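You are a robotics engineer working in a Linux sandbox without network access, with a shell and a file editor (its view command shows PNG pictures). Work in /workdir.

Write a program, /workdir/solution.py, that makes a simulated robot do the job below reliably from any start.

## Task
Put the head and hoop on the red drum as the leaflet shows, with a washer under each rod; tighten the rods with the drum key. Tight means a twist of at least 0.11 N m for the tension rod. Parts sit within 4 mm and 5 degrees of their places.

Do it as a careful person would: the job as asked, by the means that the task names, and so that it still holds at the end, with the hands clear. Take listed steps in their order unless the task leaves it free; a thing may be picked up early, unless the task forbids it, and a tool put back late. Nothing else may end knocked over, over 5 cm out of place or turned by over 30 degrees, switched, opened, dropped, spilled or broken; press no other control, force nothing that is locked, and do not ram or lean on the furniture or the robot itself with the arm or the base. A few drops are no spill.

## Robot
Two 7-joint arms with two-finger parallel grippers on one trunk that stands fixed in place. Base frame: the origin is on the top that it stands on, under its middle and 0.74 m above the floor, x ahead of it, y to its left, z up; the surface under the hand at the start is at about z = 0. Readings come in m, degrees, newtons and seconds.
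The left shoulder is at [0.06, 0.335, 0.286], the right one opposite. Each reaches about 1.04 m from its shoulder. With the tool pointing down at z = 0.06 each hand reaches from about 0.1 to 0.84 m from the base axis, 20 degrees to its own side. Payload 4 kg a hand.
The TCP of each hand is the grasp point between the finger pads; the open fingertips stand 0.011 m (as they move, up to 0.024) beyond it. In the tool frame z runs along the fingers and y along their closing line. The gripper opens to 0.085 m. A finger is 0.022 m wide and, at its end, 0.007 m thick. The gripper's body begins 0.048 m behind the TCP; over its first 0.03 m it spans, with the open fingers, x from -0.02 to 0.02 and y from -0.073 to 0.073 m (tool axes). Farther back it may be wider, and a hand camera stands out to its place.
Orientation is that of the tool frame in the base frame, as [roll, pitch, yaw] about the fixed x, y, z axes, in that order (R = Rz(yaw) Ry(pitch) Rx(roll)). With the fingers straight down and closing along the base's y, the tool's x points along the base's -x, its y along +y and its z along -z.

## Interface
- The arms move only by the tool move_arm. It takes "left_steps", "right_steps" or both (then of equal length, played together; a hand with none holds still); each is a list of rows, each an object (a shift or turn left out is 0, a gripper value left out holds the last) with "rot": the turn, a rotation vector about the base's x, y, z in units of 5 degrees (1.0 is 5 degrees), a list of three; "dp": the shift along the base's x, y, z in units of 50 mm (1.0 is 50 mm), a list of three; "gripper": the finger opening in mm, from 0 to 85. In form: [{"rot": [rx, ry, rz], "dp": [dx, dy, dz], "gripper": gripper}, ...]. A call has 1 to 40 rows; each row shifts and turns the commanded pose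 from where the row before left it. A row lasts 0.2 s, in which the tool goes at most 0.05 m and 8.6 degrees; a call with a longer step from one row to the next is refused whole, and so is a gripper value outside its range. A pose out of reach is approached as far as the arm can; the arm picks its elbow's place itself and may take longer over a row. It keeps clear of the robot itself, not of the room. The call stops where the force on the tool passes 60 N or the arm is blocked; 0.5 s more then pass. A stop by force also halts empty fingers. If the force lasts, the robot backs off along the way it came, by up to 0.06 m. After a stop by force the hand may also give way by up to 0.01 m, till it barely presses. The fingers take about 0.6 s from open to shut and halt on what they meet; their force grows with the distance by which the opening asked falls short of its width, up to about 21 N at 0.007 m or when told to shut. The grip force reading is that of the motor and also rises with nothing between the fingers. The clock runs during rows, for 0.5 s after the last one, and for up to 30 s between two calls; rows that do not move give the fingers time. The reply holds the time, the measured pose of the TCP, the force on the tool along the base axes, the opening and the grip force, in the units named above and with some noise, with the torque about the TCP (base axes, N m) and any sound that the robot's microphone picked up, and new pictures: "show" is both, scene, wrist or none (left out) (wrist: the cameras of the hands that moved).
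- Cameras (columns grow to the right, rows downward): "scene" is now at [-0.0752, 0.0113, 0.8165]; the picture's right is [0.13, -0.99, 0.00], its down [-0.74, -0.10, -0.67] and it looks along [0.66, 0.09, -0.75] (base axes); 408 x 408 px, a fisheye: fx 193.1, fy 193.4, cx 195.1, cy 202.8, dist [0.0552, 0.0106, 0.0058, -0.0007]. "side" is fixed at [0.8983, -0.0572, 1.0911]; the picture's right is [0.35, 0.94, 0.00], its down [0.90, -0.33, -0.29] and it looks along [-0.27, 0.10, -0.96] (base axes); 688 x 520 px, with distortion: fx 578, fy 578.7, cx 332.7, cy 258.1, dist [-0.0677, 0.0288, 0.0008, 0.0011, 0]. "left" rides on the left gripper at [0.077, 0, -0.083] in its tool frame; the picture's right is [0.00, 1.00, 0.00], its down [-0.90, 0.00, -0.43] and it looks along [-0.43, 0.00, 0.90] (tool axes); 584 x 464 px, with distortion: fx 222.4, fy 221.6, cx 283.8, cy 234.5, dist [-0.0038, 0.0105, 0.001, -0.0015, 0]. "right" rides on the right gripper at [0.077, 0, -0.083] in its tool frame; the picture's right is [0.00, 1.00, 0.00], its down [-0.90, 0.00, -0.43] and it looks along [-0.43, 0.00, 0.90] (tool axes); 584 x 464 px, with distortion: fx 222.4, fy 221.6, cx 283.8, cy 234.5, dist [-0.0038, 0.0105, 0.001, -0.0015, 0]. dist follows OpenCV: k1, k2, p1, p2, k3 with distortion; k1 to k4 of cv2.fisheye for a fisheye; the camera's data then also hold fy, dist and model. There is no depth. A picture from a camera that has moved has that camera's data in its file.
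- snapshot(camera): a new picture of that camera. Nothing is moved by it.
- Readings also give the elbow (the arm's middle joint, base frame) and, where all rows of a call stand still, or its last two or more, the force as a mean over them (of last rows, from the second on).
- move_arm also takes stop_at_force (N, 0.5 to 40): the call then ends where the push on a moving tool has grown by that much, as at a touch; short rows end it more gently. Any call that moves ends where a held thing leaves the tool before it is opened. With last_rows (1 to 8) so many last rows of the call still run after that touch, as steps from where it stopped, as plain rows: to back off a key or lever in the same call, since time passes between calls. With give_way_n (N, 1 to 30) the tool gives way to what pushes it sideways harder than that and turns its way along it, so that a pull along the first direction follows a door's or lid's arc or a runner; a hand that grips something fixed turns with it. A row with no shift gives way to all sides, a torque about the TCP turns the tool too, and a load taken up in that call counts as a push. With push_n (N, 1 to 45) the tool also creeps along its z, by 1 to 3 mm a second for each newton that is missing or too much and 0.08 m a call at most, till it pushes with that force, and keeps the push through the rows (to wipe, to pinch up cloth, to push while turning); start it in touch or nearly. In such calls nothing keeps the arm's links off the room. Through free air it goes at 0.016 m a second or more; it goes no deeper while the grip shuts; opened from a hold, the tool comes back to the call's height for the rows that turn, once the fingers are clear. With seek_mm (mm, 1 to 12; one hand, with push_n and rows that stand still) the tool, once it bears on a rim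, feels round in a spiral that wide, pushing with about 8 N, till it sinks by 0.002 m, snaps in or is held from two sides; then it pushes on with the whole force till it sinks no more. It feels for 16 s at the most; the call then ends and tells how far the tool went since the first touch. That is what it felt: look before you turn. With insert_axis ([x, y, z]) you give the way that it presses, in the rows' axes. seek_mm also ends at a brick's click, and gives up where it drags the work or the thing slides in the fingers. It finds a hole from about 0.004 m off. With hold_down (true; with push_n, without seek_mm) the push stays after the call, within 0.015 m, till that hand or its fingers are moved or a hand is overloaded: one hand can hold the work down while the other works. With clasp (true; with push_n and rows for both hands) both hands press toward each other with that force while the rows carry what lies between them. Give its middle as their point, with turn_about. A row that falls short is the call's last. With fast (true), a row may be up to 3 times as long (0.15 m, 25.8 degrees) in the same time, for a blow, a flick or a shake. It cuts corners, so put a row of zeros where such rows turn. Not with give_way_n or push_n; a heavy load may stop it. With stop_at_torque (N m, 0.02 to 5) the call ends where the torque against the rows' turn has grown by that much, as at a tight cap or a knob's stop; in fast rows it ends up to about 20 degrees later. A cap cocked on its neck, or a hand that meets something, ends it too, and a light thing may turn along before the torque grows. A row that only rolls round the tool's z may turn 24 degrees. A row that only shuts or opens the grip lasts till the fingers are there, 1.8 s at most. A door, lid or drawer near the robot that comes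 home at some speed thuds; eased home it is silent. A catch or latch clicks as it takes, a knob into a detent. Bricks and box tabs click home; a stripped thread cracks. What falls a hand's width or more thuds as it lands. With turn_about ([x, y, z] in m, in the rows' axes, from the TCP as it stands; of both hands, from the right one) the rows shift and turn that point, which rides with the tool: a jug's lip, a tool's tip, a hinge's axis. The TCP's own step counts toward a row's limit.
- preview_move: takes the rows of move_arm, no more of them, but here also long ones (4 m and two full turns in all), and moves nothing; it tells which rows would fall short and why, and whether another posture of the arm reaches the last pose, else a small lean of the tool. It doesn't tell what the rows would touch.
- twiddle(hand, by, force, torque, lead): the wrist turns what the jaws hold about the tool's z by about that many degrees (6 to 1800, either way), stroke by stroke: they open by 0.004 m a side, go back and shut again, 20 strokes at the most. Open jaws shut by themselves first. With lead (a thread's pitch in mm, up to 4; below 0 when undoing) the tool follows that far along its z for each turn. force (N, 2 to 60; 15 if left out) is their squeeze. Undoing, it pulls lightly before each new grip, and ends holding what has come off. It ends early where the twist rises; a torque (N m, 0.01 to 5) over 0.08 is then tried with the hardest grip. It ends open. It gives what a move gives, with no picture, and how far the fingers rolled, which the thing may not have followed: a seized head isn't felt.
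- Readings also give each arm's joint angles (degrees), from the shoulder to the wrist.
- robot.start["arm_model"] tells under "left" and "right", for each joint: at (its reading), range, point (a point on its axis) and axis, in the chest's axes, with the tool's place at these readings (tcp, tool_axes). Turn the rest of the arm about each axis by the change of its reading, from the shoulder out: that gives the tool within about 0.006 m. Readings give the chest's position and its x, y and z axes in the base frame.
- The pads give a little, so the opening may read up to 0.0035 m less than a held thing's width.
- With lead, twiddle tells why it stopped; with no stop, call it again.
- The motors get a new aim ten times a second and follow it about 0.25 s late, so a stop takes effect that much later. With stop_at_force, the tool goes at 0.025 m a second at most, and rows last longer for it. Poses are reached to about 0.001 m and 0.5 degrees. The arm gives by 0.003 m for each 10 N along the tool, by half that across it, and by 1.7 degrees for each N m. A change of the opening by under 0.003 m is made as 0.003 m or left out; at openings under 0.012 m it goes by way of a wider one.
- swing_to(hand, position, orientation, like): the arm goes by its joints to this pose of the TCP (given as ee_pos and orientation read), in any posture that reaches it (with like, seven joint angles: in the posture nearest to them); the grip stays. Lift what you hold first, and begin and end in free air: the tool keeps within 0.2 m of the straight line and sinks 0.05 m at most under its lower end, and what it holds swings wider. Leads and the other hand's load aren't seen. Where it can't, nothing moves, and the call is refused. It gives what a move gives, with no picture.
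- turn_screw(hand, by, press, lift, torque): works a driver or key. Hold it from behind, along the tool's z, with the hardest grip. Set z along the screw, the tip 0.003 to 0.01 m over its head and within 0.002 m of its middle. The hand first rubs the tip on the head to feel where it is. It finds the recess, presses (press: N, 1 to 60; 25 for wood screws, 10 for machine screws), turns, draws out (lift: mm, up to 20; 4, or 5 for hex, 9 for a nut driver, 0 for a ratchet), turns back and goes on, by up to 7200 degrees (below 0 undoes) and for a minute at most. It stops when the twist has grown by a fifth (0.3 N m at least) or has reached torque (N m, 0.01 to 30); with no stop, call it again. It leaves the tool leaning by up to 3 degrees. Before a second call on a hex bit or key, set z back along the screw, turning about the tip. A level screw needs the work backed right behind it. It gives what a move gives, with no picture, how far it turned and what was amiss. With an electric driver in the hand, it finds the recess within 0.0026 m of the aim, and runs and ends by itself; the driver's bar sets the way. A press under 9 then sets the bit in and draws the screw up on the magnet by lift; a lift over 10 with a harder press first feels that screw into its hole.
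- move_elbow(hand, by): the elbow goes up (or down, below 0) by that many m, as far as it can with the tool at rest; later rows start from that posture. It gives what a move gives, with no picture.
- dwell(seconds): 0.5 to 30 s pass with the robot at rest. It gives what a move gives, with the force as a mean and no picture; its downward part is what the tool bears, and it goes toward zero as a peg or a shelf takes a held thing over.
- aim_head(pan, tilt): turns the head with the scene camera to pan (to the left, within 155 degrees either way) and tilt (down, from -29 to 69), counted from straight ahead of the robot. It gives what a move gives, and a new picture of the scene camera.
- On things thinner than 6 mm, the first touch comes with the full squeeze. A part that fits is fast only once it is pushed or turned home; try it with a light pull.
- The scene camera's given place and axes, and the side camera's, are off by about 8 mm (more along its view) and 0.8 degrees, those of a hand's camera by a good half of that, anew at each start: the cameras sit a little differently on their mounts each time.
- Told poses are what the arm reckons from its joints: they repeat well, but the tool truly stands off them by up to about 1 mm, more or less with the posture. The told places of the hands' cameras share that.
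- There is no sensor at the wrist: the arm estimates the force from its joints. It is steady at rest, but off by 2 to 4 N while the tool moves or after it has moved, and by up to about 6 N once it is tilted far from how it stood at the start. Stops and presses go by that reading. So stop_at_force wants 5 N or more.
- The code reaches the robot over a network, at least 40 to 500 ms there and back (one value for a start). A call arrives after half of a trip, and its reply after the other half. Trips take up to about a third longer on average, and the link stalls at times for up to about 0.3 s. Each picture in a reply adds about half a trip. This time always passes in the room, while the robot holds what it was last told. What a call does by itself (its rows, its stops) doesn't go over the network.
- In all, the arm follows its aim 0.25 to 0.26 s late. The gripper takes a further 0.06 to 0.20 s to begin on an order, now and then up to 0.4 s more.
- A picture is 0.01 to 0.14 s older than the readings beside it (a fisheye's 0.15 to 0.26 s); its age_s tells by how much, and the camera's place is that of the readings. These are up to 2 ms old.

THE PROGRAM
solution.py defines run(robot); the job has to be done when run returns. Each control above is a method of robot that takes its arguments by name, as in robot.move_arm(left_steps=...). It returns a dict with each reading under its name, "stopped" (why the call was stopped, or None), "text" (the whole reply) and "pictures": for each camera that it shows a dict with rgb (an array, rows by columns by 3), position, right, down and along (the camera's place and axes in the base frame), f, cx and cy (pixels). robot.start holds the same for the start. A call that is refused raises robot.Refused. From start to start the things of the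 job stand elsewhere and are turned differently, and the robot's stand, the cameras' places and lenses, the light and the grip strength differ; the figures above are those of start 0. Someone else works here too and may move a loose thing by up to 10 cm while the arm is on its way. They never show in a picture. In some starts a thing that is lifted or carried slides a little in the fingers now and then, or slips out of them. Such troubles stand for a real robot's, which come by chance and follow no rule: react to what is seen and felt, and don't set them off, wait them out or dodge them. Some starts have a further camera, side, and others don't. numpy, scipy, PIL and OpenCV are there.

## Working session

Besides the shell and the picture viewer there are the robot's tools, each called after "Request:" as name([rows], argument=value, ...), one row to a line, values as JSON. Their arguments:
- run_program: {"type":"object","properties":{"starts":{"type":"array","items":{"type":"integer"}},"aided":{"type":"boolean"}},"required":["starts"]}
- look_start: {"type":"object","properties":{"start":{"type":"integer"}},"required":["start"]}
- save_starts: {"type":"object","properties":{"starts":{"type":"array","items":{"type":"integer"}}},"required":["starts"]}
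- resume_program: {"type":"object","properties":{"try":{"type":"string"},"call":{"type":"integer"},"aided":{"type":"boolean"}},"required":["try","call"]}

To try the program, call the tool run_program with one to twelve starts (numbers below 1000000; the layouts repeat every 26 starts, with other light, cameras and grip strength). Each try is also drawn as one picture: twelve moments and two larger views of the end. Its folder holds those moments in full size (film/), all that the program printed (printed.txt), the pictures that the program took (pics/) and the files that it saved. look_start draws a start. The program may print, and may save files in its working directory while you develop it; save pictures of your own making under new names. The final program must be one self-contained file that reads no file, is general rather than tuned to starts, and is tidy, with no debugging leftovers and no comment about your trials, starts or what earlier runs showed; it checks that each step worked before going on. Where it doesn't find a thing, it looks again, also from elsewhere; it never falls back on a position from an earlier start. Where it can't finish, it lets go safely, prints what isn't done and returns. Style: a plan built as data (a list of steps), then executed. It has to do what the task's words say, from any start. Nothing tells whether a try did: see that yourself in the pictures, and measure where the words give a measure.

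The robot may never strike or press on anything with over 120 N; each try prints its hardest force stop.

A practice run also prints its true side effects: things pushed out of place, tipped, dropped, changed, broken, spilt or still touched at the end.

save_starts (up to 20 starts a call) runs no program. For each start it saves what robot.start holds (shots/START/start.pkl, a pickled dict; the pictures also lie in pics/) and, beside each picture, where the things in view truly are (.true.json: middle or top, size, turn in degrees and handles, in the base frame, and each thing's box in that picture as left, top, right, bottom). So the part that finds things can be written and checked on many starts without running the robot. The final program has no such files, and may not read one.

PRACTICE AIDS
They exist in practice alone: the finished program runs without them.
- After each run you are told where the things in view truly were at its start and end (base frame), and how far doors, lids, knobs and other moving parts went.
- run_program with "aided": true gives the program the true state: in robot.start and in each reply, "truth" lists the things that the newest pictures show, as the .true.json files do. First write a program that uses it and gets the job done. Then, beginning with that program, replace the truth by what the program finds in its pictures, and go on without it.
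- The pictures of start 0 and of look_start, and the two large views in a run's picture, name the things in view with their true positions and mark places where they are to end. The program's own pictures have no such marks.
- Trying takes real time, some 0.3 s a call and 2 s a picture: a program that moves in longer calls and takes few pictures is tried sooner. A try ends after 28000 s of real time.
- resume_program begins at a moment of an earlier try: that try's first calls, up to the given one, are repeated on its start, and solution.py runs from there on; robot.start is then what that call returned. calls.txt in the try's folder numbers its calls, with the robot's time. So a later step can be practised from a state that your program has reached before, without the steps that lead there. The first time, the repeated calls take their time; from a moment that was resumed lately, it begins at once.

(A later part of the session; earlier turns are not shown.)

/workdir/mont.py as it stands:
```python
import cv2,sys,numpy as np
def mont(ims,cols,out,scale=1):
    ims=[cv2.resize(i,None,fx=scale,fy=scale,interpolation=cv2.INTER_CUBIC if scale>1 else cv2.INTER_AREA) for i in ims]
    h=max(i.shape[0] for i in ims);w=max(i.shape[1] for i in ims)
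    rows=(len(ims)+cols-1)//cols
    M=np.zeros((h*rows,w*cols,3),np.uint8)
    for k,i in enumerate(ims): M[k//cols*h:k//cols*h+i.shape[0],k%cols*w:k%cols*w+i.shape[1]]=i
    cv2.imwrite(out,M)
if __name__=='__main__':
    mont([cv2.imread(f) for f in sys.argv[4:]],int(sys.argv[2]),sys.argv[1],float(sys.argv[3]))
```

```bash
cd /workdir; cat src/g_small.py src/h_key.py src/y_plan.py
```

```text
# ---------------------------------------------------------------- washers and rods

def washer_shape(eye):
    return np.vstack([post(eye, WASHER_RADIUS, 0.0, WASHER_TALL), arc(WASHER_BORE, WASHER_TALL - 0.001, 14)])


def rod_shape(eye):
    corners = ROD_SQUARE / np.sqrt(2) * heading(np.arange(45, 406, 90)) + ROD_LONG * UP
    return np.vstack([arc(*ROD_COLLAR, 28), *(segment(a, b, 4) for a, b in zip(corners, corners[1:]))])


def key_shape(eye):
    return block(eye, KEY_WING, KEY_TALL, 0.003)


def ear_shape(eye):
    """An ear from outside, about the middle of its hole's top."""
    sides = [segment((0.006, 0.0089 * s, -0.003), (-0.007, 0.0184 * s, -0.003), 10) for s in (1, -1)]
    return np.vstack([arc(0.0107, -0.003, 20, -58, 58), arc(0.0040, -0.0015, 20), *sides])


def lug_shape(eye):
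    return np.vstack([post(eye, 0.008, -0.02, 0.0), arc(0.0028, -0.002, 16)])


def locate(view, shape, guess, reach=0.005, least=0.25):
    """A small thing near a guess and at its height; None if it is not there."""
    outline = guess.put(shape(turn(-guess.yaw * UP) @ (view.eye - guess.at)))
    shift, = search([view], outline, grid((0.0, 0.0), reach, 0.0005), 1.0)
    shift, match = fit([view], lambda values, view: placed(outline, level(values)), shift[:2], (0.0005, 0.0005), (0.7,))
    return Spot(guess.at + level(shift), guess.yaw) if match > least else None


@dataclass
class Part:
    """A kind of small part, and how the fingers take it."""
    name: str
    shape: object
    slots: tuple  # its places along the rack
    foot: float  # the height of its foot there
    grip: float  # the height of the fingertips over its foot
    inset: float  # how far from the middle of the pads it is held
    lean: float
    opening: float
    width: float

    def pose(self, foot, side):
        tip = np.array([-self.inset, 0.0, fingertip(self.width)])
        return pose_with(tip, foot + self.grip * UP, tool_axes(side, self.lean, side + 180))


WASHER = Part("washer", washer_shape, tuple(RACK_PITCH * np.arange(4)), RACK_TOP, 0.0025, 0.0045, 10.0, 0.026, 0.0142)
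ROD = Part("rod", rod_shape, tuple(RACK_PITCH * np.arange(4, 8)), 0.0, 0.0533, 0.003, 10.0, 0.020, 0.0053)
KEY = Part("key", key_shape, (KEY_SLOT,), RACK_TOP, 0.027, 0.0, 0.0, 0.024, 0.007)


class Grasp:
    """A small part between the fingers of a hand."""

    def __init__(self, hand, part, foot):
        self.hand, self.part = hand, part
        self.tip = (foot - hand.pose.at) @ hand.pose.axes * (1, 0, 1)

    def pose(self, foot, side):
        return pose_with(self.tip, foot, self.part.pose(foot, side).axes)

    @property
    def foot(self):
        return self.hand.pose.point(self.tip)

    def check(self):
        if abs(self.hand.opening - self.part.width) > 0.002:
            raise Trouble(f"the {self.part.name} is no longer in the fingers")

    def aim_at(self, foot, side):
        self.hand.settle(self.pose(foot, side), self.tip)

    def lower(self, z, force=6.0, step=0.002):
        """Straight down until the part's foot is at this height or touches; give its height."""
        self.hand.feel(self.hand.aim.shifted((z - self.foot[2]) * UP), force, step)
        return self.foot[2]

    def seek(self):
        """Press lightly and feel round for a hole; give the height that the part's foot ends at."""
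        hand = self.hand
        hand.rig.play({hand: [hand.aim] * 3}, push_n=8, seek_mm=2.5, insert_axis=[0, 0, -1])
        hand.aim = hand.pose
        return self.foot[2]

    def regrip(self, foot=None):
        """Open on the standing part, and shut again with the tool's axis over its foot."""
        hand, foot = self.hand, self.foot if foot is None else foot
        hand.grip(self.part.width + 0.011)
        hand.move(hand.aim.shifted(self.part.pose(foot, hand.pose.side).at - hand.pose.at))
        hand.grip(0.0)
        self.tip = (foot - hand.pose.at) @ hand.pose.axes * (1, 0, 1)
        self.check()

    def let_go(self, rise=0.03):
        self.hand.grip(self.part.width + 0.011)
        self.hand.rise(rise)


def room(job, hand, part, foot, side, drum=True, rack=True):
    """How much clearance and reach a hand has to spare when it holds a part at a place."""
    pose = part.pose(foot, side)
    body = gripper_points(part.opening)
    gap = job.clearance(pose.point(body[body[:, 2] < -0.01]), drum, rack)
    return min(gap, hand.spare_reach(pose.shifted(0.03 * UP)))


def take(job, hand, part, guess, side):
    """Pick a standing part up; None if it is not there."""
    hover = part.pose(guess.at + 0.022 * UP, side)
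    hand.travel(hover, CRUISE if norm(hand.aim.at - hover.at) > 0.03 else 0.0, part.opening)
    found = locate(hand.look(), part.shape, Spot(guess.at, side))
    if found is None:
        return None
    pose = part.pose(found.at, side)
    hand.settle(pose.shifted(0.008 * UP), (found.at - pose.at) @ pose.axes)
    hand.feel(hand.aim.shifted((pose.at[2] - hand.pose.at[2]) * UP))
    hand.grip(0.0)
    grasp = Grasp(hand, part, found.at)
    grasp.check()
    return grasp


def fetch(job, part, index):
    """A part from the rack, in the hand that has the most room there and at the lug it is for."""
    foot = level(job.slot(part.slots[index]), part.foot)
    place = job.lug(index, EAR_SEAT if part is WASHER else EAR_SEAT + WASHER_TALL)

    def ease(hand, side):
        return (min(room(job, hand, part, foot, side), room(job, hand, part, place, job.station(index), drum=False), 0.025)
                - 0.00002 * abs(side) + 0.01 * hand.spare_reach(part.pose(foot, side)))
    hand, side = max(product(job.rig.hands, job.rack.yaw + np.array([0, 90, -90])), key=lambda pair: ease(*pair))
    grasp = take(job, job.alone(hand), part, Spot(foot), side)
    if grasp is None:
        raise Trouble(f"no {part.name} was found")
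    hand.rise(RACK_TOP + 0.012 - part.foot, 0.006)
    return grasp


def survey(job, hand, index):
    """A view of an ear and of the lug below it, from outside."""
    side = job.station(index)
    pose = Pose(job.lug(index, EAR_SEAT + 0.052) + 0.02 * heading(side), tool_axes(side, 10.0, side + 180))
    return hand.look_from(pose, CRUISE if norm(hand.aim.at - pose.at) > 0.06 else 0.0, 0.04)


def put_washer(job, index):
    side, grasp = job.station(index), fetch(job, WASHER, index)
    hand = grasp.hand
    view = hand.look_from(grasp.pose(job.lug(index, EAR_SEAT + 0.035), side))
    grasp.check()
    ear = locate(view, ear_shape, Spot(job.lug(index, EAR_SEAT), side), 0.008)
    if ear is None:
        raise Trouble("an ear of the hoop was not found")
    grasp.aim_at(ear.at + 0.008 * UP, side)
    grasp.lower(EAR_SEAT + 0.0005)
    grasp.let_go()
    view = survey(job, hand, index)
    washer = locate(view, washer_shape, ear, 0.004)
    if washer is None:
        raise Trouble("a washer does not sit on its ear")
    job.washers[index] = washer


def put_rod(job, index):
    side, top = job.station(index), EAR_SEAT + WASHER_TALL
    grasp = fetch(job, ROD, index)
    hand = grasp.hand
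    view = hand.look_from(grasp.pose(level(job.washers[index].at, top + 0.025), side))
    grasp.check()
    washer = locate(view, washer_shape, job.washers[index], 0.005)
    if washer is None:
        raise Trouble("a washer was not found on its ear")
    grasp.aim_at(level(washer.at, top + 0.005), side)
    if grasp.lower(ROD_SEAT - 0.001) > ROD_SEAT + 0.003:
        raise Trouble("a rod did not go into its lug")
    foot = level(grasp.foot, ROD_SEAT)
    grasp.let_go()
    found = locate(survey(job, hand, index), rod_shape, Spot(foot, side), 0.004)
    if found is None:
        raise Trouble("a rod does not stand in its lug")
    job.rods[index] = Rod(found.at, side)


# ---------------------------------------------------------------- the key

KEY_CLEAR, KEY_SLACK = 0.056, 4.0
SNUG, NEARLY_TIGHT, TIGHT_STEP = 1800.0, 2100.0, 7.0
TWIST = 0.25  # N m: well over the 0.11 asked for, since one reading strays by about 0.08


@dataclass
class Rod:
    """A rod in its lug: its foot, the heading of its head's flats, and how far it has been turned in."""
    at: np.ndarray
    yaw: float
    turned: float = 0.0

    @property
    def socket(self):
        """Where the key's foot is when it is on this rod."""
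        return self.at + (ROD_LONG - KEY_SOCKET) * UP


def rod_on_washer(eye):
    return np.vstack([rod_shape(eye), arc(WASHER_RADIUS, 0.044, 28)])


def rack_end(eye):
    """The top of the rack, about the foot of the key's peg."""
    end = RACK_ENDS[1] - KEY_SLOT
    return np.vstack([*(segment((x, -0.04, 0.0), (x, end, 0.0), 20) for x in (-RACK_HALF, RACK_HALF)),
                      segment((-RACK_HALF, end, 0.0), (RACK_HALF, end, 0.0), 24)])


def stroke(pose, angle, shift=np.zeros(3)):
    """Poses that roll a tool clockwise by an angle, with a shift halfway."""
    rolls = [pose.turned(-angle * u, pose.at) for u in np.linspace(0, 1, int(np.ceil(abs(angle) / 23)) + 1)]
    half = len(rolls) // 2
    return rolls[1:half + 1] + [roll.shifted(shift) for roll in rolls[half:]]


def best_side(hand, foot, sides):
    """The heading of the key's wing from which the wrist has the most room for a half turn."""
    def strain(side):
        pose = KEY.pose(foot + 0.03 * UP, side)
        way = hand.route(pose, CRUISE, stroke(pose, 180))
        return max(abs(hand.wrist_angles(way + stroke(pose, 180))).max(), 150) + 0.2 * len(way)
    return min(sides, key=strain)


def key_reach(job, hand, index):
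    return hand.spare_reach(KEY.pose(job.rods[index].socket + 0.012 * UP, 0.0))


def lift_key(job):
    """Draw the key off its rod; it comes freely only once the twist is taken off it."""
    if job.key_on is not None:
        hand = job.key.hand
        hand.rig.play({hand: stroke(hand.aim, -KEY_SLACK)})
        if hand.rise(0.014, 0.004, stop_at_force=9):
            job.key.regrip()
            hand.rise(0.014, 0.004)
        job.key_on = None


def seat_key(grasp, seat, side):
    """Lower the key's socket on a square head until it bears on it."""
    grasp.aim_at(seat + (KEY_SOCKET + 0.003) * UP, side)
    depth = grasp.lower(seat[2] - 0.005, 10.0)
    if abs((grasp.seek() if depth > seat[2] + 0.0035 else depth) - seat[2]) > 0.0035:
        raise Trouble("the key did not go on")


def key_onto(job, index):
    """Set the held key on a rod."""
    grasp, rod = job.key, job.rods[index]
    hand = grasp.hand
    lift_key(job)
    side = best_side(hand, rod.socket, rod.yaw + 90 * np.arange(4))
    hover = grasp.pose(rod.socket + 0.024 * UP, side)
    hand.travel(hover.shifted(-0.07 * heading(side)), 0.19, then=stroke(hover, 180))
    grasp.check()
    found = locate(hand.look(), rod_on_washer, Spot(rod.at, side), 0.012, 0.35)
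    if found is None:
        raise Trouble("a rod was not found in its lug")
    rod.at = found.at
    hand.move(grasp.pose(rod.socket + 0.02 * UP, side))
    seat_key(grasp, rod.socket, side)
    job.key_on = index
    grasp.regrip(rod.socket)


def pass_key(job, hand):
    """The other hand takes the key over from a rod that both reach."""
    def both_reach(index):
        return min(*(key_reach(job, hand, index) for hand in job.rig.hands), 0.02) + 0.012 * (index == job.key_on)
    relay = max(job.rods, key=both_reach)
    if relay != job.key_on:
        key_onto(job, relay)
    wing, socket = job.key.hand.pose.side, job.rods[relay].socket
    job.key.let_go()
    side = best_side(hand, socket, (wing, wing + 180))
    job.key, job.key_flip = take(job, job.alone(hand), KEY, Spot(socket), side), job.key_flip + wing - side


def take_key(job):
    foot = level(job.slot(KEY_SLOT), KEY.foot)
    hand = job.alone(job.nearest(KEY.pose(foot, 0.0)))
    job.key, job.key_flip = take(job, hand, KEY, Spot(foot), job.rack.yaw), 0.0
    if job.key is None:
        raise Trouble("the key was not found")
    hand.rise(0.02, 0.005)


class Strokes:
    """Turns of the key on a rod, corrected by how the last ones strayed from the rod's axis."""

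    def __init__(self, job, index):
        best = max(job.rig.hands, key=lambda hand: key_reach(job, hand, index))
        if best is not job.key.hand and key_reach(job, job.key.hand, index) < 0.004:
            pass_key(job, best)
        if job.key_on != index:
            key_onto(job, index)
        self.job, self.hand, self.rod = job, job.key.hand, job.rods[index]
        self.swept, self.stray, self.shifted = 0.0, np.zeros(3), np.zeros(3)

    def error(self):
        return self.rod.socket - self.job.key.foot

    def strained(self):
        """Whether the wing has begun to force the fingers apart, which takes some 0.4 N m."""
        return self.hand.opening > KEY.width + 0.0008

    def go_back(self):
        """Let the key stand and turn the open hand back by half a turn."""
        hand = self.hand
        hand.rig.play({hand: [hand.aim] + stroke(hand.aim, -180, -self.shifted - ROD_PITCH / 2 * UP)}, KEY_CLEAR)
        self.swept, self.shifted, self.job.key_flip = self.swept - 180, np.zeros(3), self.job.key_flip + 180
        if norm(self.error()) > 0.0013:
            self.stray = self.stray - 0.8 * self.error()
            hand.move(hand.aim.shifted(0.8 * self.error()))

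    def turn(self, angle, rest=0, **options):
        """Turn clockwise by an angle, or by what is left of the stroke."""
        hand, rod, anew = self.hand, self.rod, self.swept > 177
        if anew:
            self.go_back()
        angle, before = min(angle, 180 - self.swept), hand.pose.side
        shift = self.stray * angle / 180
        way = [hand.aim] * anew + stroke(hand.aim, angle, shift)
        hand.rig.play({hand: way + way[-1:] * rest}, 0.0 if anew else None, **options)
        if hand.opening < KEY.width - 0.002:
            raise Trouble("the key is no longer in the fingers")
        done = wrap(before - hand.pose.side - angle / 2) + angle / 2
        rod.turned, rod.yaw = rod.turned + done, hand.pose.side + KEY_SLACK
        rod.at, self.swept, self.shifted = rod.at - ROD_PITCH * done / 360 * UP, self.swept + done, self.shifted + shift
        if done > 170:
            self.stray = self.stray + 0.7 * self.error()

    def run_in(self, goal):
        while self.rod.turned < goal - 10 and not self.strained():
            self.turn(goal - self.rod.turned, stop_at_torque=0.45)


def run_down(job, index):
    """Turn a rod in until its collar is just over the washer."""
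    Strokes(job, index).run_in(SNUG)


def tighten(job, index):
    """Turn a rod on in small steps until the twist has risen well over that of the free thread."""
    strokes, twists = Strokes(job, index), []
    strokes.run_in(NEARLY_TIGHT)
    while not strokes.strained() and (len(twists) < 8 or np.mean(twists[-3:]) - np.median(twists[:-3]) < TWIST):
        if strokes.rod.turned > NEARLY_TIGHT + 720:
            raise Trouble("a rod turns without getting tight")
        strokes.turn(TIGHT_STEP, rest=3)
        twists.append(float(strokes.hand.read("ft_torque")[2]))


def return_key(job):
    """The key back on its peg, the same way round as it stood."""
    seat = level(job.slot(KEY_SLOT), KEY.foot)
    best = job.nearest(KEY.pose(seat, 0.0))
    if best is not job.key.hand:
        pass_key(job, best)
    lift_key(job)
    grasp, side = job.key, job.rack.yaw - job.key_flip
    view = best.look_from(grasp.pose(seat + 0.035 * UP, side))
    grasp.check()
    peg = locate(view, rack_end, Spot(seat, job.rack.yaw))
    if peg is None:
        raise Trouble("the key's peg was not found")
    seat_key(grasp, peg.at, side)
    grasp.let_go(0.025)
    job.key = None
    if locate(best.look(), key_shape, peg, 0.003) is None:
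        raise Trouble("the key does not stand on its peg")


# ---------------------------------------------------------------- the plan

def clear_hands(job):
    for hand in job.rig.hands:
        hand.park()


CROSSWISE = (0, 2, 1, 3)
PLAN = [
    ("find the head", locate_head),
    ("measure the right camera", measure_right_camera),
    ("find the leaflet and the rack", locate_furnishings),
    ("find the shell", locate_shell),
    ("put the head on the shell", fit_head),
    ("measure the left camera", measure_left_camera),
    ("find the hoop", locate_hoop),
    ("put the hoop on the head", fit_hoop_on),
    *((f"put washer {k + 1} on its ear", put_washer, k) for k in range(4)),
    *((f"put rod {k + 1} into its lug", put_rod, k) for k in range(4)),
    ("take the key", take_key),
    *((f"run rod {k + 1} down", run_down, k) for k in range(4)),
    *((f"tighten rod {k + 1}", tighten, k) for k in CROSSWISE),
    ("put the key back", return_key),
    ("move the hands clear", clear_hands),
]
```

```bash
cd /workdir; cat dev/harness.py dev/s8.py dv.py mk.sh show.sh; for s in 1 5 7 4; do echo == $s; ls runs/032_start$s; grep -v "^  #" runs/032_start$s/out.txt | cut -c1-220 | tail -25; done
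```

```text
# ================= development harness (never part of the final program)
import pickle as _pk, os as _os, time as _time, traceback as _tb, builtins as _bi
_OUT=open('out.txt','w'); _VIEWS=[]; _TAG=['']; _N=[0]; _W=[110]; _ROBOT=[None]; _TRUTH=[None]
def dbg(*a):
    _OUT.write(' '.join(str(x) for x in a)+'\n'); _OUT.flush()
def print(*a): dbg('PRINT',*a); _bi.print(*a)
mm=lambda x:np.round(np.array(x)*1000,1).tolist()
class _Proxy:
    def __init__(s,r): s._r=r; s.start=r.start; s.Refused=r.Refused
    def __getattr__(s,n):
        f=getattr(s._r,n)
        def g(**k):
            _N[0]+=1
            r=f(**k)
            if r.get('truth') is not None: _TRUTH[0]=r['truth']
            if n!='snapshot':
                hs=[h for h in('left','right') if h+'_steps' in k or k.get('hand')==h or n=='dwell']
                ex=[l for l in r['text'].split('\n') if not l.startswith(('time','left_','right_','chest','head pan','left joints','right joints'))]
                dbg(f"  #{_N[0]} t={r['time']} {n if n!='move_arm' else len(k.get('left_steps') or k.get('right_steps'))}",*[f"{h[0]} {mm(r[h+'_ee_pos'])} {r[h+'_orientation']} F{r[h+'_contact_force']} Tz{r[h+'_ft_torque'][2]} w{r[h+'_grip_width']*1000:.1f} q7={r[h+'_joint angles'][6]}" for h in hs],('>> '+' | '.join(e[:_W[0]] for e in ex)) if ex else '')
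            return r
        return g
_look0=Hand.look
def _look(self):
    v=_look0(self)
    _VIEWS.append(dict(tag=_TAG[0],n=_N[0],cam=self.name,pic=v.picture,at=v.pose.at,axes=v.pose.axes,opening=v.opening,mount=self.mount.copy(),truth=_TRUTH[0]))
    dbg(f'  #{_N[0]} view {len(_VIEWS)-1} {self.name}')
    return v
Hand.look=_look
def _save(): _pk.dump(_VIEWS,open('log.pkl','wb'))
def true(name): return [t for t in (_TRUTH[0] or []) if t['name']==name]
def _tr(names=('drum shell','drum head','drum hoop')):
    T=_ROBOT[0].snapshot(camera='scene').get('truth') or []
    dbg('   TRUE',*[f"{t['name'][5:]} {t['centre']} y{t['yaw']} t{t['tilt']};" for t in T if t['name'] in names])
def _trace(name):
    f=globals()[name]
    def g(*a,**k):
        r=f(*a,**k); dbg('   =',name,_fmt(r)); return r
    globals()[name]=g
def _fmt(r):
    if isinstance(r,Spot): return f'Spot({mm(r.at)},{r.yaw:.2f},{np.round(r.tilt,2).tolist()})'
    if isinstance(r,tuple): return '('+', '.join(_fmt(x) for x in r)+')'
    if isinstance(r,np.ndarray): return str(mm(r))
    if isinstance(r,float): return f'{r:.4g}'
    return str(r)
for _n in ('find_ring','find_shell','find_turn','fit_hoop','find_hoop','find_leaflet','find_rack','solve_mount','choose_clasp','hoop_over_ring'): _trace(_n)
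def _dump(job,index):
    rig=job.rig; robot=rig.robot; rig.robot=None; rd=rig.readings; rig.readings={k:v for k,v in rd.items() if k!='pictures'}
    import copyreg
    try: _pk.dump(_flat(job),open(f'state_{index:02d}_{_N[0]}.pkl','wb'))
    finally: rig.robot=robot; rig.readings=rd
def _flat(o):
    if isinstance(o,Hand): return ('Hand',o.name)
    if isinstance(o,Job): return dict(job={k:_flat(v) for k,v in vars(o).items() if k not in('rig','left','right')},hands={h.name:{k:_flat(v) for k,v in vars(h).items() if k!='rig'} for h in o.rig.hands})
    if hasattr(o,'__dataclass_fields__'): return ('DC',type(o).__name__,{k:_flat(v) for k,v in vars(o).items()})
    if isinstance(o,list): return [_flat(x) for x in o]
    if isinstance(o,dict): return {k:_flat(v) for k,v in o.items()}
    return o
def _unflat(o,job):
    if isinstance(o,tuple) and o and isinstance(o[0],str) and o[0]=='Hand': return getattr(job,o[1])
    if isinstance(o,tuple) and o and isinstance(o[0],str) and o[0]=='DC': return globals()[o[1]](**{k:_unflat(v,job) for k,v in o[2].items()})
    if isinstance(o,list): return [_unflat(x,job) for x in o]
    if isinstance(o,dict): return {k:_unflat(v,job) for k,v in o.items()}
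    return o
def _restore(robot,path):
    import glob as _g
    path=_g.glob(path)[0]; st=_pk.load(open(path,'rb')); _N[0]=int(path[:-4].split('_')[-1])
    s0=_pk.load(open('/workdir/shots/0/start.pkl','rb')); robot.start=dict(robot.start); robot.start.setdefault('arm_model',s0['arm_model'])
    job=Job(robot)
    for k,v in st['job'].items(): setattr(job,k,_unflat(v,job))
    for h in job.rig.hands:
        for k,v in st['hands'][h.name].items(): setattr(h,k,_unflat(v,job))
    return job
_locate0=locate
def locate(view,shape,guess,reach=0.005,least=0.25):
    r=_locate0(view,shape,guess,reach,-9)
    o=r.put(shape(turn(-r.yaw*UP)@(view.eye-r.at))); m=agreement([view],lambda v:o)
    d=r.at-guess.at
    dbg(f'   = {shape.__name__} {mm(r.at)} d(rad,tan)={mm([d@heading(guess.yaw),d@heading(guess.yaw+90)])} match {m:.2f} view {len(_VIEWS)-1}')
    _VIEWS[-1].setdefault('fits',[]).append((shape.__name__,guess.at,guess.yaw,r.at,m))
    return r if m>least else None
def _small():
    T=_ROBOT[0].snapshot(camera='scene').get('truth') or []
    dbg('   TRUE',*[f"{t['name'].split()[-1]} {t['centre']} y{t['yaw']} t{t['tilt']};" for t in T if t['name'].startswith(('drum','sleeved','tension')) and not (abs(t['centre'][0]-.694)<.002 or abs(t['centre'][0]-.644)<.002 and t['centre'][2]<.06)])
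_flat0=_flat; _unflat0=_unflat
def _flat(o):
    if isinstance(o,Grasp): return ('Grasp',o.hand.name,o.part.name,o.tip)
    return _flat0(o)
def _unflat(o,job):
    if isinstance(o,tuple) and o and isinstance(o[0],str) and o[0]=='Grasp':
        h=getattr(job,o[1]); g=Grasp(h,globals()[o[2].upper()],h.pose.at); g.tip=o[3]; return g
    return _unflat0(o,job)
_HELD=[None]
_g0=Grasp.__init__
def _g(s,*a): _g0(s,*a); _HELD[0]=s
Grasp.__init__=_g
_look1=Hand.look
def _look2(self):
    v=_look1(self); g=_HELD[0]
    if g is not None and g.hand is self and abs(self.opening-g.part.width)<.003:
        _VIEWS[-1]['held']=(g.part.name,g.tip.copy())
        c=g.foot+{'washer':.0025,'rod':.03,'key':.02}[g.part.name]*UP
        T=[t for t in _TRUTH[0] or [] if t['name'].endswith(g.part.name)]
        if T:
            t=min(T,key=lambda t:norm(t['centre']-c)); dbg('   HELD',g.part.name,mm((t['centre']-c)@self.pose.axes),'tilt',t['tilt'])
    return v
Hand.look=_look2
def _above(job):
    h=job.alone(job.left); _TAG[0]='seat'
    vs=[h.look_from(p,CRUISE,WIDE_OPEN) for p in above(job.drum.at,h,.33,1)]
    find_ring(vs[0],job.ring); hp,_=fit_hoop(vs,job.hoop); find_ears(vs,hp)
def _wreck(job):
    _TAG[0]='wreck'; _small()
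    for h in job.rig.hands:
        h.braced=False; h.aim=h.pose; h.look(); h.rise(.05)
    h=job.alone(job.right)
    for p in overviews(h,0)[:2]: h.look_from(p,.3)
def run(robot):
    robot=_ROBOT[0]=_Proxy(robot); job=Job(robot); t0=_time.time()
    try:
        for i,(name,f,*a) in enumerate(PLAN):
            if f in(run_down,tighten):
                if f is run_down and a[0]==0: dbg('STEP',i,name); Strokes(job,0)
                continue
            _TAG[0]=f.__name__; dbg('STEP',i,name,f'real {_time.time()-t0:.0f} robot {job.rig.readings["time"]}'); f(job,*a)
            if f is fit_hoop_on: _above(job)
            if i in(4,7,11,15): _small()
            _dump(job,i)
    except Exception:
        dbg('FAIL',_tb.format_exc())
        try: _wreck(job)
        except Exception: dbg(_tb.format_exc())
    _save()
# offline helpers
import glob,pickle,time,numpy as np,cv2
from mont import mont
for f in sorted(glob.glob('/workdir/src/[a-y]_*.py')): exec(compile(open(f).read(),f,'exec'))
def rundir(run): return sorted(glob.glob(f'/workdir/runs/{run}*'))[0]
def load(run,name='log.pkl'): return pickle.load(open(rundir(run)+'/'+name,'rb'))
def mkview(l,mount=None):
    h=l['cam']; mount=l['mount'] if mount is None else mount[h] if isinstance(mount,dict) else mount
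    if 'state' in l:
        s=l['state']; return View(l['pic'],Pose(np.array(s[h+'_ee_pos']),Rotation.from_euler('xyz',s[h+'_orientation'],degrees=True).as_matrix()),s[h+'_grip_width'],mount)
    return View(l['pic'],Pose(l['at'],l['axes']),l['opening'],mount)
_x=np.load('/workdir/cal0.npy'); M0={'right':_x[:6],'left':_x[6:12]}
def draw(v,outlines=(),S=2,box=None,mask=False,gamma=.8,text=None):
    im=(255*(v.rgb[...,::-1]/255)**gamma).astype(np.uint8)
    if mask: im[v.open_sight<.5]=im[v.open_sight<.5]//2+np.array([0,60,0],np.uint8)
    x0,y0,x1,y1=box or (0,0,im.shape[1],im.shape[0])
    im=cv2.copyMakeBorder(im,200,200,200,200,cv2.BORDER_CONSTANT)[y0+200:y1+200,x0+200:x1+200]
    im=cv2.resize(im,None,fx=S,fy=S,interpolation=cv2.INTER_CUBIC if S>=1 else cv2.INTER_AREA)
    for k,o in enumerate(outlines):
        for u in v.project(o[:,:3]): cv2.circle(im,tuple(np.round(((u-[x0,y0]+.5)*S-.5)*16).astype(int).tolist()),16 if S>2.5 else 10,[(0,255,0),(0,0,255),(0,255,255),(255,255,0)][k%4],-1,cv2.LINE_AA,4)
    if text: cv2.putText(im,str(text),(3,14),0,.45,(0,255,255),1)
    return im
def around(v,p,r): u=np.clip(v.project(np.array(p,float)),0,[583,463]).astype(int); return (int(u[0]-r),int(u[1]-r),int(u[0]+r),int(u[1]+r))
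mm=lambda x:np.round(np.array(x)*1000,2).tolist()
def tru(l,name): return [t for t in l['truth'] if t['name']==name]
#!/bin/bash
# mk.sh [dev files...] : build solution.py
cd /workdir; cat src/*.py "$@" > solution.py; python3 -c "import ast;ast.parse(open('/workdir/solution.py').read())"
#!/bin/bash
# show.sh run [from-step-regex] : compact log
f=$(ls -d /workdir/runs/$1* | head -1)/out.txt
awk -v p="${2:-STEP}" -v q="${3:-^NEVER}" '$0~p{f=1} $0~q{f=0} f' $f | grep -v " view " | sed 's/ Tz[-0-9.]* / /g; s/ q7=[-0-9.]*//g; s/, / /g' | cut -c1-${W:-230}
== 1
calls.txt
film
film.png
log.pkl
out.txt
pics
printed.txt
solution.py
state_00_3.pkl
state_01_21.pkl
state_02_25.pkl
state_03_29.pkl
state_04_61.pkl
state_05_80.pkl
state_06_86.pkl
   = find_ring [505.6, 4.3, 101.4]
   TRUE shell [0.506, 0.005, 0.05] y104.0 t0; head [0.506, 0.004, 0.093] y90.0 t0; hoop [0.568, 0.319, 0.015] y94.0 t0;
STEP 5 measure the left camera real 96 robot 105.1
   = solve_mount ([-2.7, 0.4, 6.5, -4.0, 3.2, 0.4], [506.6, 4.6, 101.5])
STEP 6 find the hoop real 120 robot 137.1
   = find_hoop [570.3, 320.2, 0.0]
   = find_hoop [569.2, 319.8, 0.0]
   = find_turn (48.68, 0.4824)
STEP 7 put the hoop on the head real 131 robot 151.1
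   = choose_clasp (90, 10.53)
   = fit_hoop (Spot([568.7, 319.2, 0.9],48.68,[0.67, 0.01]), 0.6149)
   = find_ring [506.5, 5.0, 101.3]
   = fit_hoop (Spot([505.0, 8.2, 118.2],0.00,[2.94, -1.41]), 0.2215)
   = find_ring [505.8, 4.5, 101.0]
   = fit_hoop (Spot([504.1, 8.5, 118.8],0.00,[-1.04, -3.18]), 0.2756)
   = hoop_over_ring None
FAIL Traceback (most recent call last):
  File "solution.py", line 1515, in run
    _TAG[0]=f.__name__; dbg('STEP',i,name,f'real {_time.time()-t0:.0f} robot {job.rig.readings["time"]}'); f(job,*a)
                                                                                                           ~^^^^^^^^
  File "solution.py", line 968, in fit_hoop_on
    raise Trouble("the hoop slipped from the hands")
<run_path>.Trouble: the hoop slipped from the hands

   TRUE shell [0.506, 0.005, 0.05] y104.0 t0; head [0.506, 0.004, 0.093] y90.0 t0; hoop [0.504, 0.004, 0.133] y105.0 t8;
== 5
calls.txt
film
film.png
log.pkl
out.txt
pics
printed.txt
solution.py
state_00_3.pkl
state_01_21.pkl
state_02_25.pkl
state_03_29.pkl
state_04_61.pkl
state_05_80.pkl
state_06_86.pkl
   = choose_clasp (150, 0)
   = find_ring [560.2, -295.1, 77.7]
   = find_ring [533.6, -64.0, 101.7]
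   TRUE shell [0.534, -0.065, 0.05] y-87.0 t0; head [0.534, -0.064, 0.093] y90.0 t0; hoop [0.487, 0.29, 0.015] y176.0 t0;
STEP 5 measure the left camera real 93 robot 113.1
   = solve_mount ([1.2, 7.2, -2.2, -8.1, 0.4, 6.8], [533.5, -63.5, 101.5])
STEP 6 find the hoop real 119 robot 147.9
   = find_hoop [481.4, 285.4, 0.0]
   = find_hoop [485.9, 290.0, 0.0]
   = find_turn (41.39, 0.5233)
STEP 7 put the hoop on the head real 131 robot 162.9
   = choose_clasp (100, 6.472)
   = fit_hoop (Spot([486.4, 289.8, 1.0],41.39,[0.27, 0.0]), 0.6707)
FAIL Traceback (most recent call last):
  File "solution.py", line 1515, in run
    _TAG[0]=f.__name__; dbg('STEP',i,name,f'real {_time.time()-t0:.0f} robot {job.rig.readings["time"]}'); f(job,*a)
                                                                                                           ~^^^^^^^^
  File "solution.py", line 963, in fit_hoop_on
    clasp.carry_to(level(clasp.where(), high), step=0.008)
    ~~~~~~~~~~~~~~^^^^^^^^^^^^^^^^^^^^^^^^^^^^^^^^^^^^^^^^
  File "solution.py", line 888, in carry_to
    raise Trouble("the part slipped from the hands")
<run_path>.Trouble: the part slipped from the hands

   TRUE shell [0.534, -0.065, 0.05] y-87.0 t0; head [0.534, -0.064, 0.093] y90.0 t0; hoop [0.464, 0.288, 0.015] y177.0 t0;
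== 7
calls.txt
film
film.png
log.pkl
out.txt
pics
printed.txt
solution.py
state_00_3.pkl
state_01_21.pkl
state_02_25.pkl
state_03_29.pkl
state_04_61.pkl
state_05_80.pkl
state_06_86.pkl
   = find_ring [503.4, -32.9, 101.8]
   TRUE shell [0.504, -0.034, 0.05] y-89.0 t0; head [0.504, -0.033, 0.093] y90.0 t0; hoop [0.508, 0.228, 0.015] y-2.0 t0;
STEP 5 measure the left camera real 101 robot 115.1
   = solve_mount ([0.4, 1.8, 17.7, -4.4, 1.5, 0.8], [503.8, -33.3, 101.5])
STEP 6 find the hoop real 128 robot 150.2
   = find_hoop [508.5, 227.4, 0.0]
   = find_hoop [508.4, 228.0, 0.0]
   = find_turn (42.88, 0.4734)
STEP 7 put the hoop on the head real 139 robot 165.1
   = choose_clasp (35, 93.27)
   = fit_hoop (Spot([508.5, 228.8, 1.5],42.88,[-0.55, 1.24]), 0.6557)
   = find_ring [503.8, -33.2, 101.8]
   = fit_hoop (Spot([503.5, -35.5, 117.4],0.00,[2.88, -0.19]), 0.2425)
   = find_ring [503.3, -32.8, 101.7]
   = fit_hoop (Spot([501.3, -36.4, 125.4],0.00,[-0.09, -0.19]), 0.3797)
   = hoop_over_ring None
FAIL Traceback (most recent call last):
  File "solution.py", line 1515, in run
    _TAG[0]=f.__name__; dbg('STEP',i,name,f'real {_time.time()-t0:.0f} robot {job.rig.readings["time"]}'); f(job,*a)
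                                                                                                           ~^^^^^^^^
  File "solution.py", line 968, in fit_hoop_on
    raise Trouble("the hoop slipped from the hands")
<run_path>.Trouble: the hoop slipped from the hands

   TRUE shell [0.504, -0.034, 0.05] y-89.0 t0; head [0.504, -0.033, 0.093] y90.0 t0; hoop [0.504, -0.038, 0.129] y91.0 t6;
== 4
calls.txt
film
film.png
log.pkl
out.txt
pics
printed.txt
solution.py
state_00_3.pkl
state_01_21.pkl
state_02_25.pkl
state_03_29.pkl
state_04_57.pkl
state_05_76.pkl
state_06_82.pkl
state_07_122.pkl
state_08_139.pkl
state_09_155.pkl
state_10_169.pkl
state_11_185.pkl
   = washer_shape [447.9, 94.7, 94.0] d(rad,tan)=[-0.0, 0.1] match 0.47 view 44
STEP 10 put washer 3 on its ear real 250 robot 275.5
   = washer_shape [643.8, -94.2, 30.0] d(rad,tan)=[-0.7, 0.7] match 0.47 view 45
   HELD washer [0.4, 0.5, -0.1] tilt 0
   = ear_shape [336.2, -36.7, 94.0] d(rad,tan)=[0.2, -1.2] match 0.61 view 46
   = washer_shape [336.7, -35.9, 94.0] d(rad,tan)=[-0.6, -0.8] match 0.45 view 47
STEP 11 put washer 4 on its ear real 273 robot 299.2
   = washer_shape [644.0, -56.2, 30.0] d(rad,tan)=[-0.7, 0.7] match 0.59 view 48
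   HELD washer [-0.2, 0.2, -0.2] tilt 0
   = ear_shape [467.4, -148.9, 94.0] d(rad,tan)=[0.5, -1.9] match 0.39 view 49
   = washer_shape [467.1, -148.7, 94.0] d(rad,tan)=[-0.2, -0.3] match 0.52 view 50
   TRUE shell [0.458, -0.027, 0.05] y-130.0 t0; head [0.457, -0.027, 0.093] y90.0 t0; hoop [0.458, -0.027, 0.098] y-130.0 t0; washer [0.58, -0.016, 0.097] y95.0 t0; washer [0.448, 0.095, 0.097] y-174.0 t0; washer [0.336,
STEP 12 put rod 1 into its lug real 300 robot 327.1
   = rod_shape [643.0, -18.1, 0.0] d(rad,tan)=[-1.9, -0.6] match 0.20 view 51
FAIL Traceback (most recent call last):
  File "solution.py", line 1515, in run
    _TAG[0]=f.__name__; dbg('STEP',i,name,f'real {_time.time()-t0:.0f} robot {job.rig.readings["time"]}'); f(job,*a)
                                                                                                           ~^^^^^^^^
  File "solution.py", line 1150, in put_rod
    grasp = fetch(job, ROD, index)
  File "solution.py", line 1118, in fetch
    raise Trouble(f"no {part.name} was found")
<run_path>.Trouble: no rod was found

   TRUE shell [0.458, -0.027, 0.05] y-130.0 t0; head [0.457, -0.027, 0.093] y90.0 t0; hoop [0.458, -0.027, 0.098] y-130.0 t0; washer [0.58, -0.016, 0.097] y95.0 t0; washer [0.448, 0.095, 0.097] y-174.0 t0; washer [0.336,
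```

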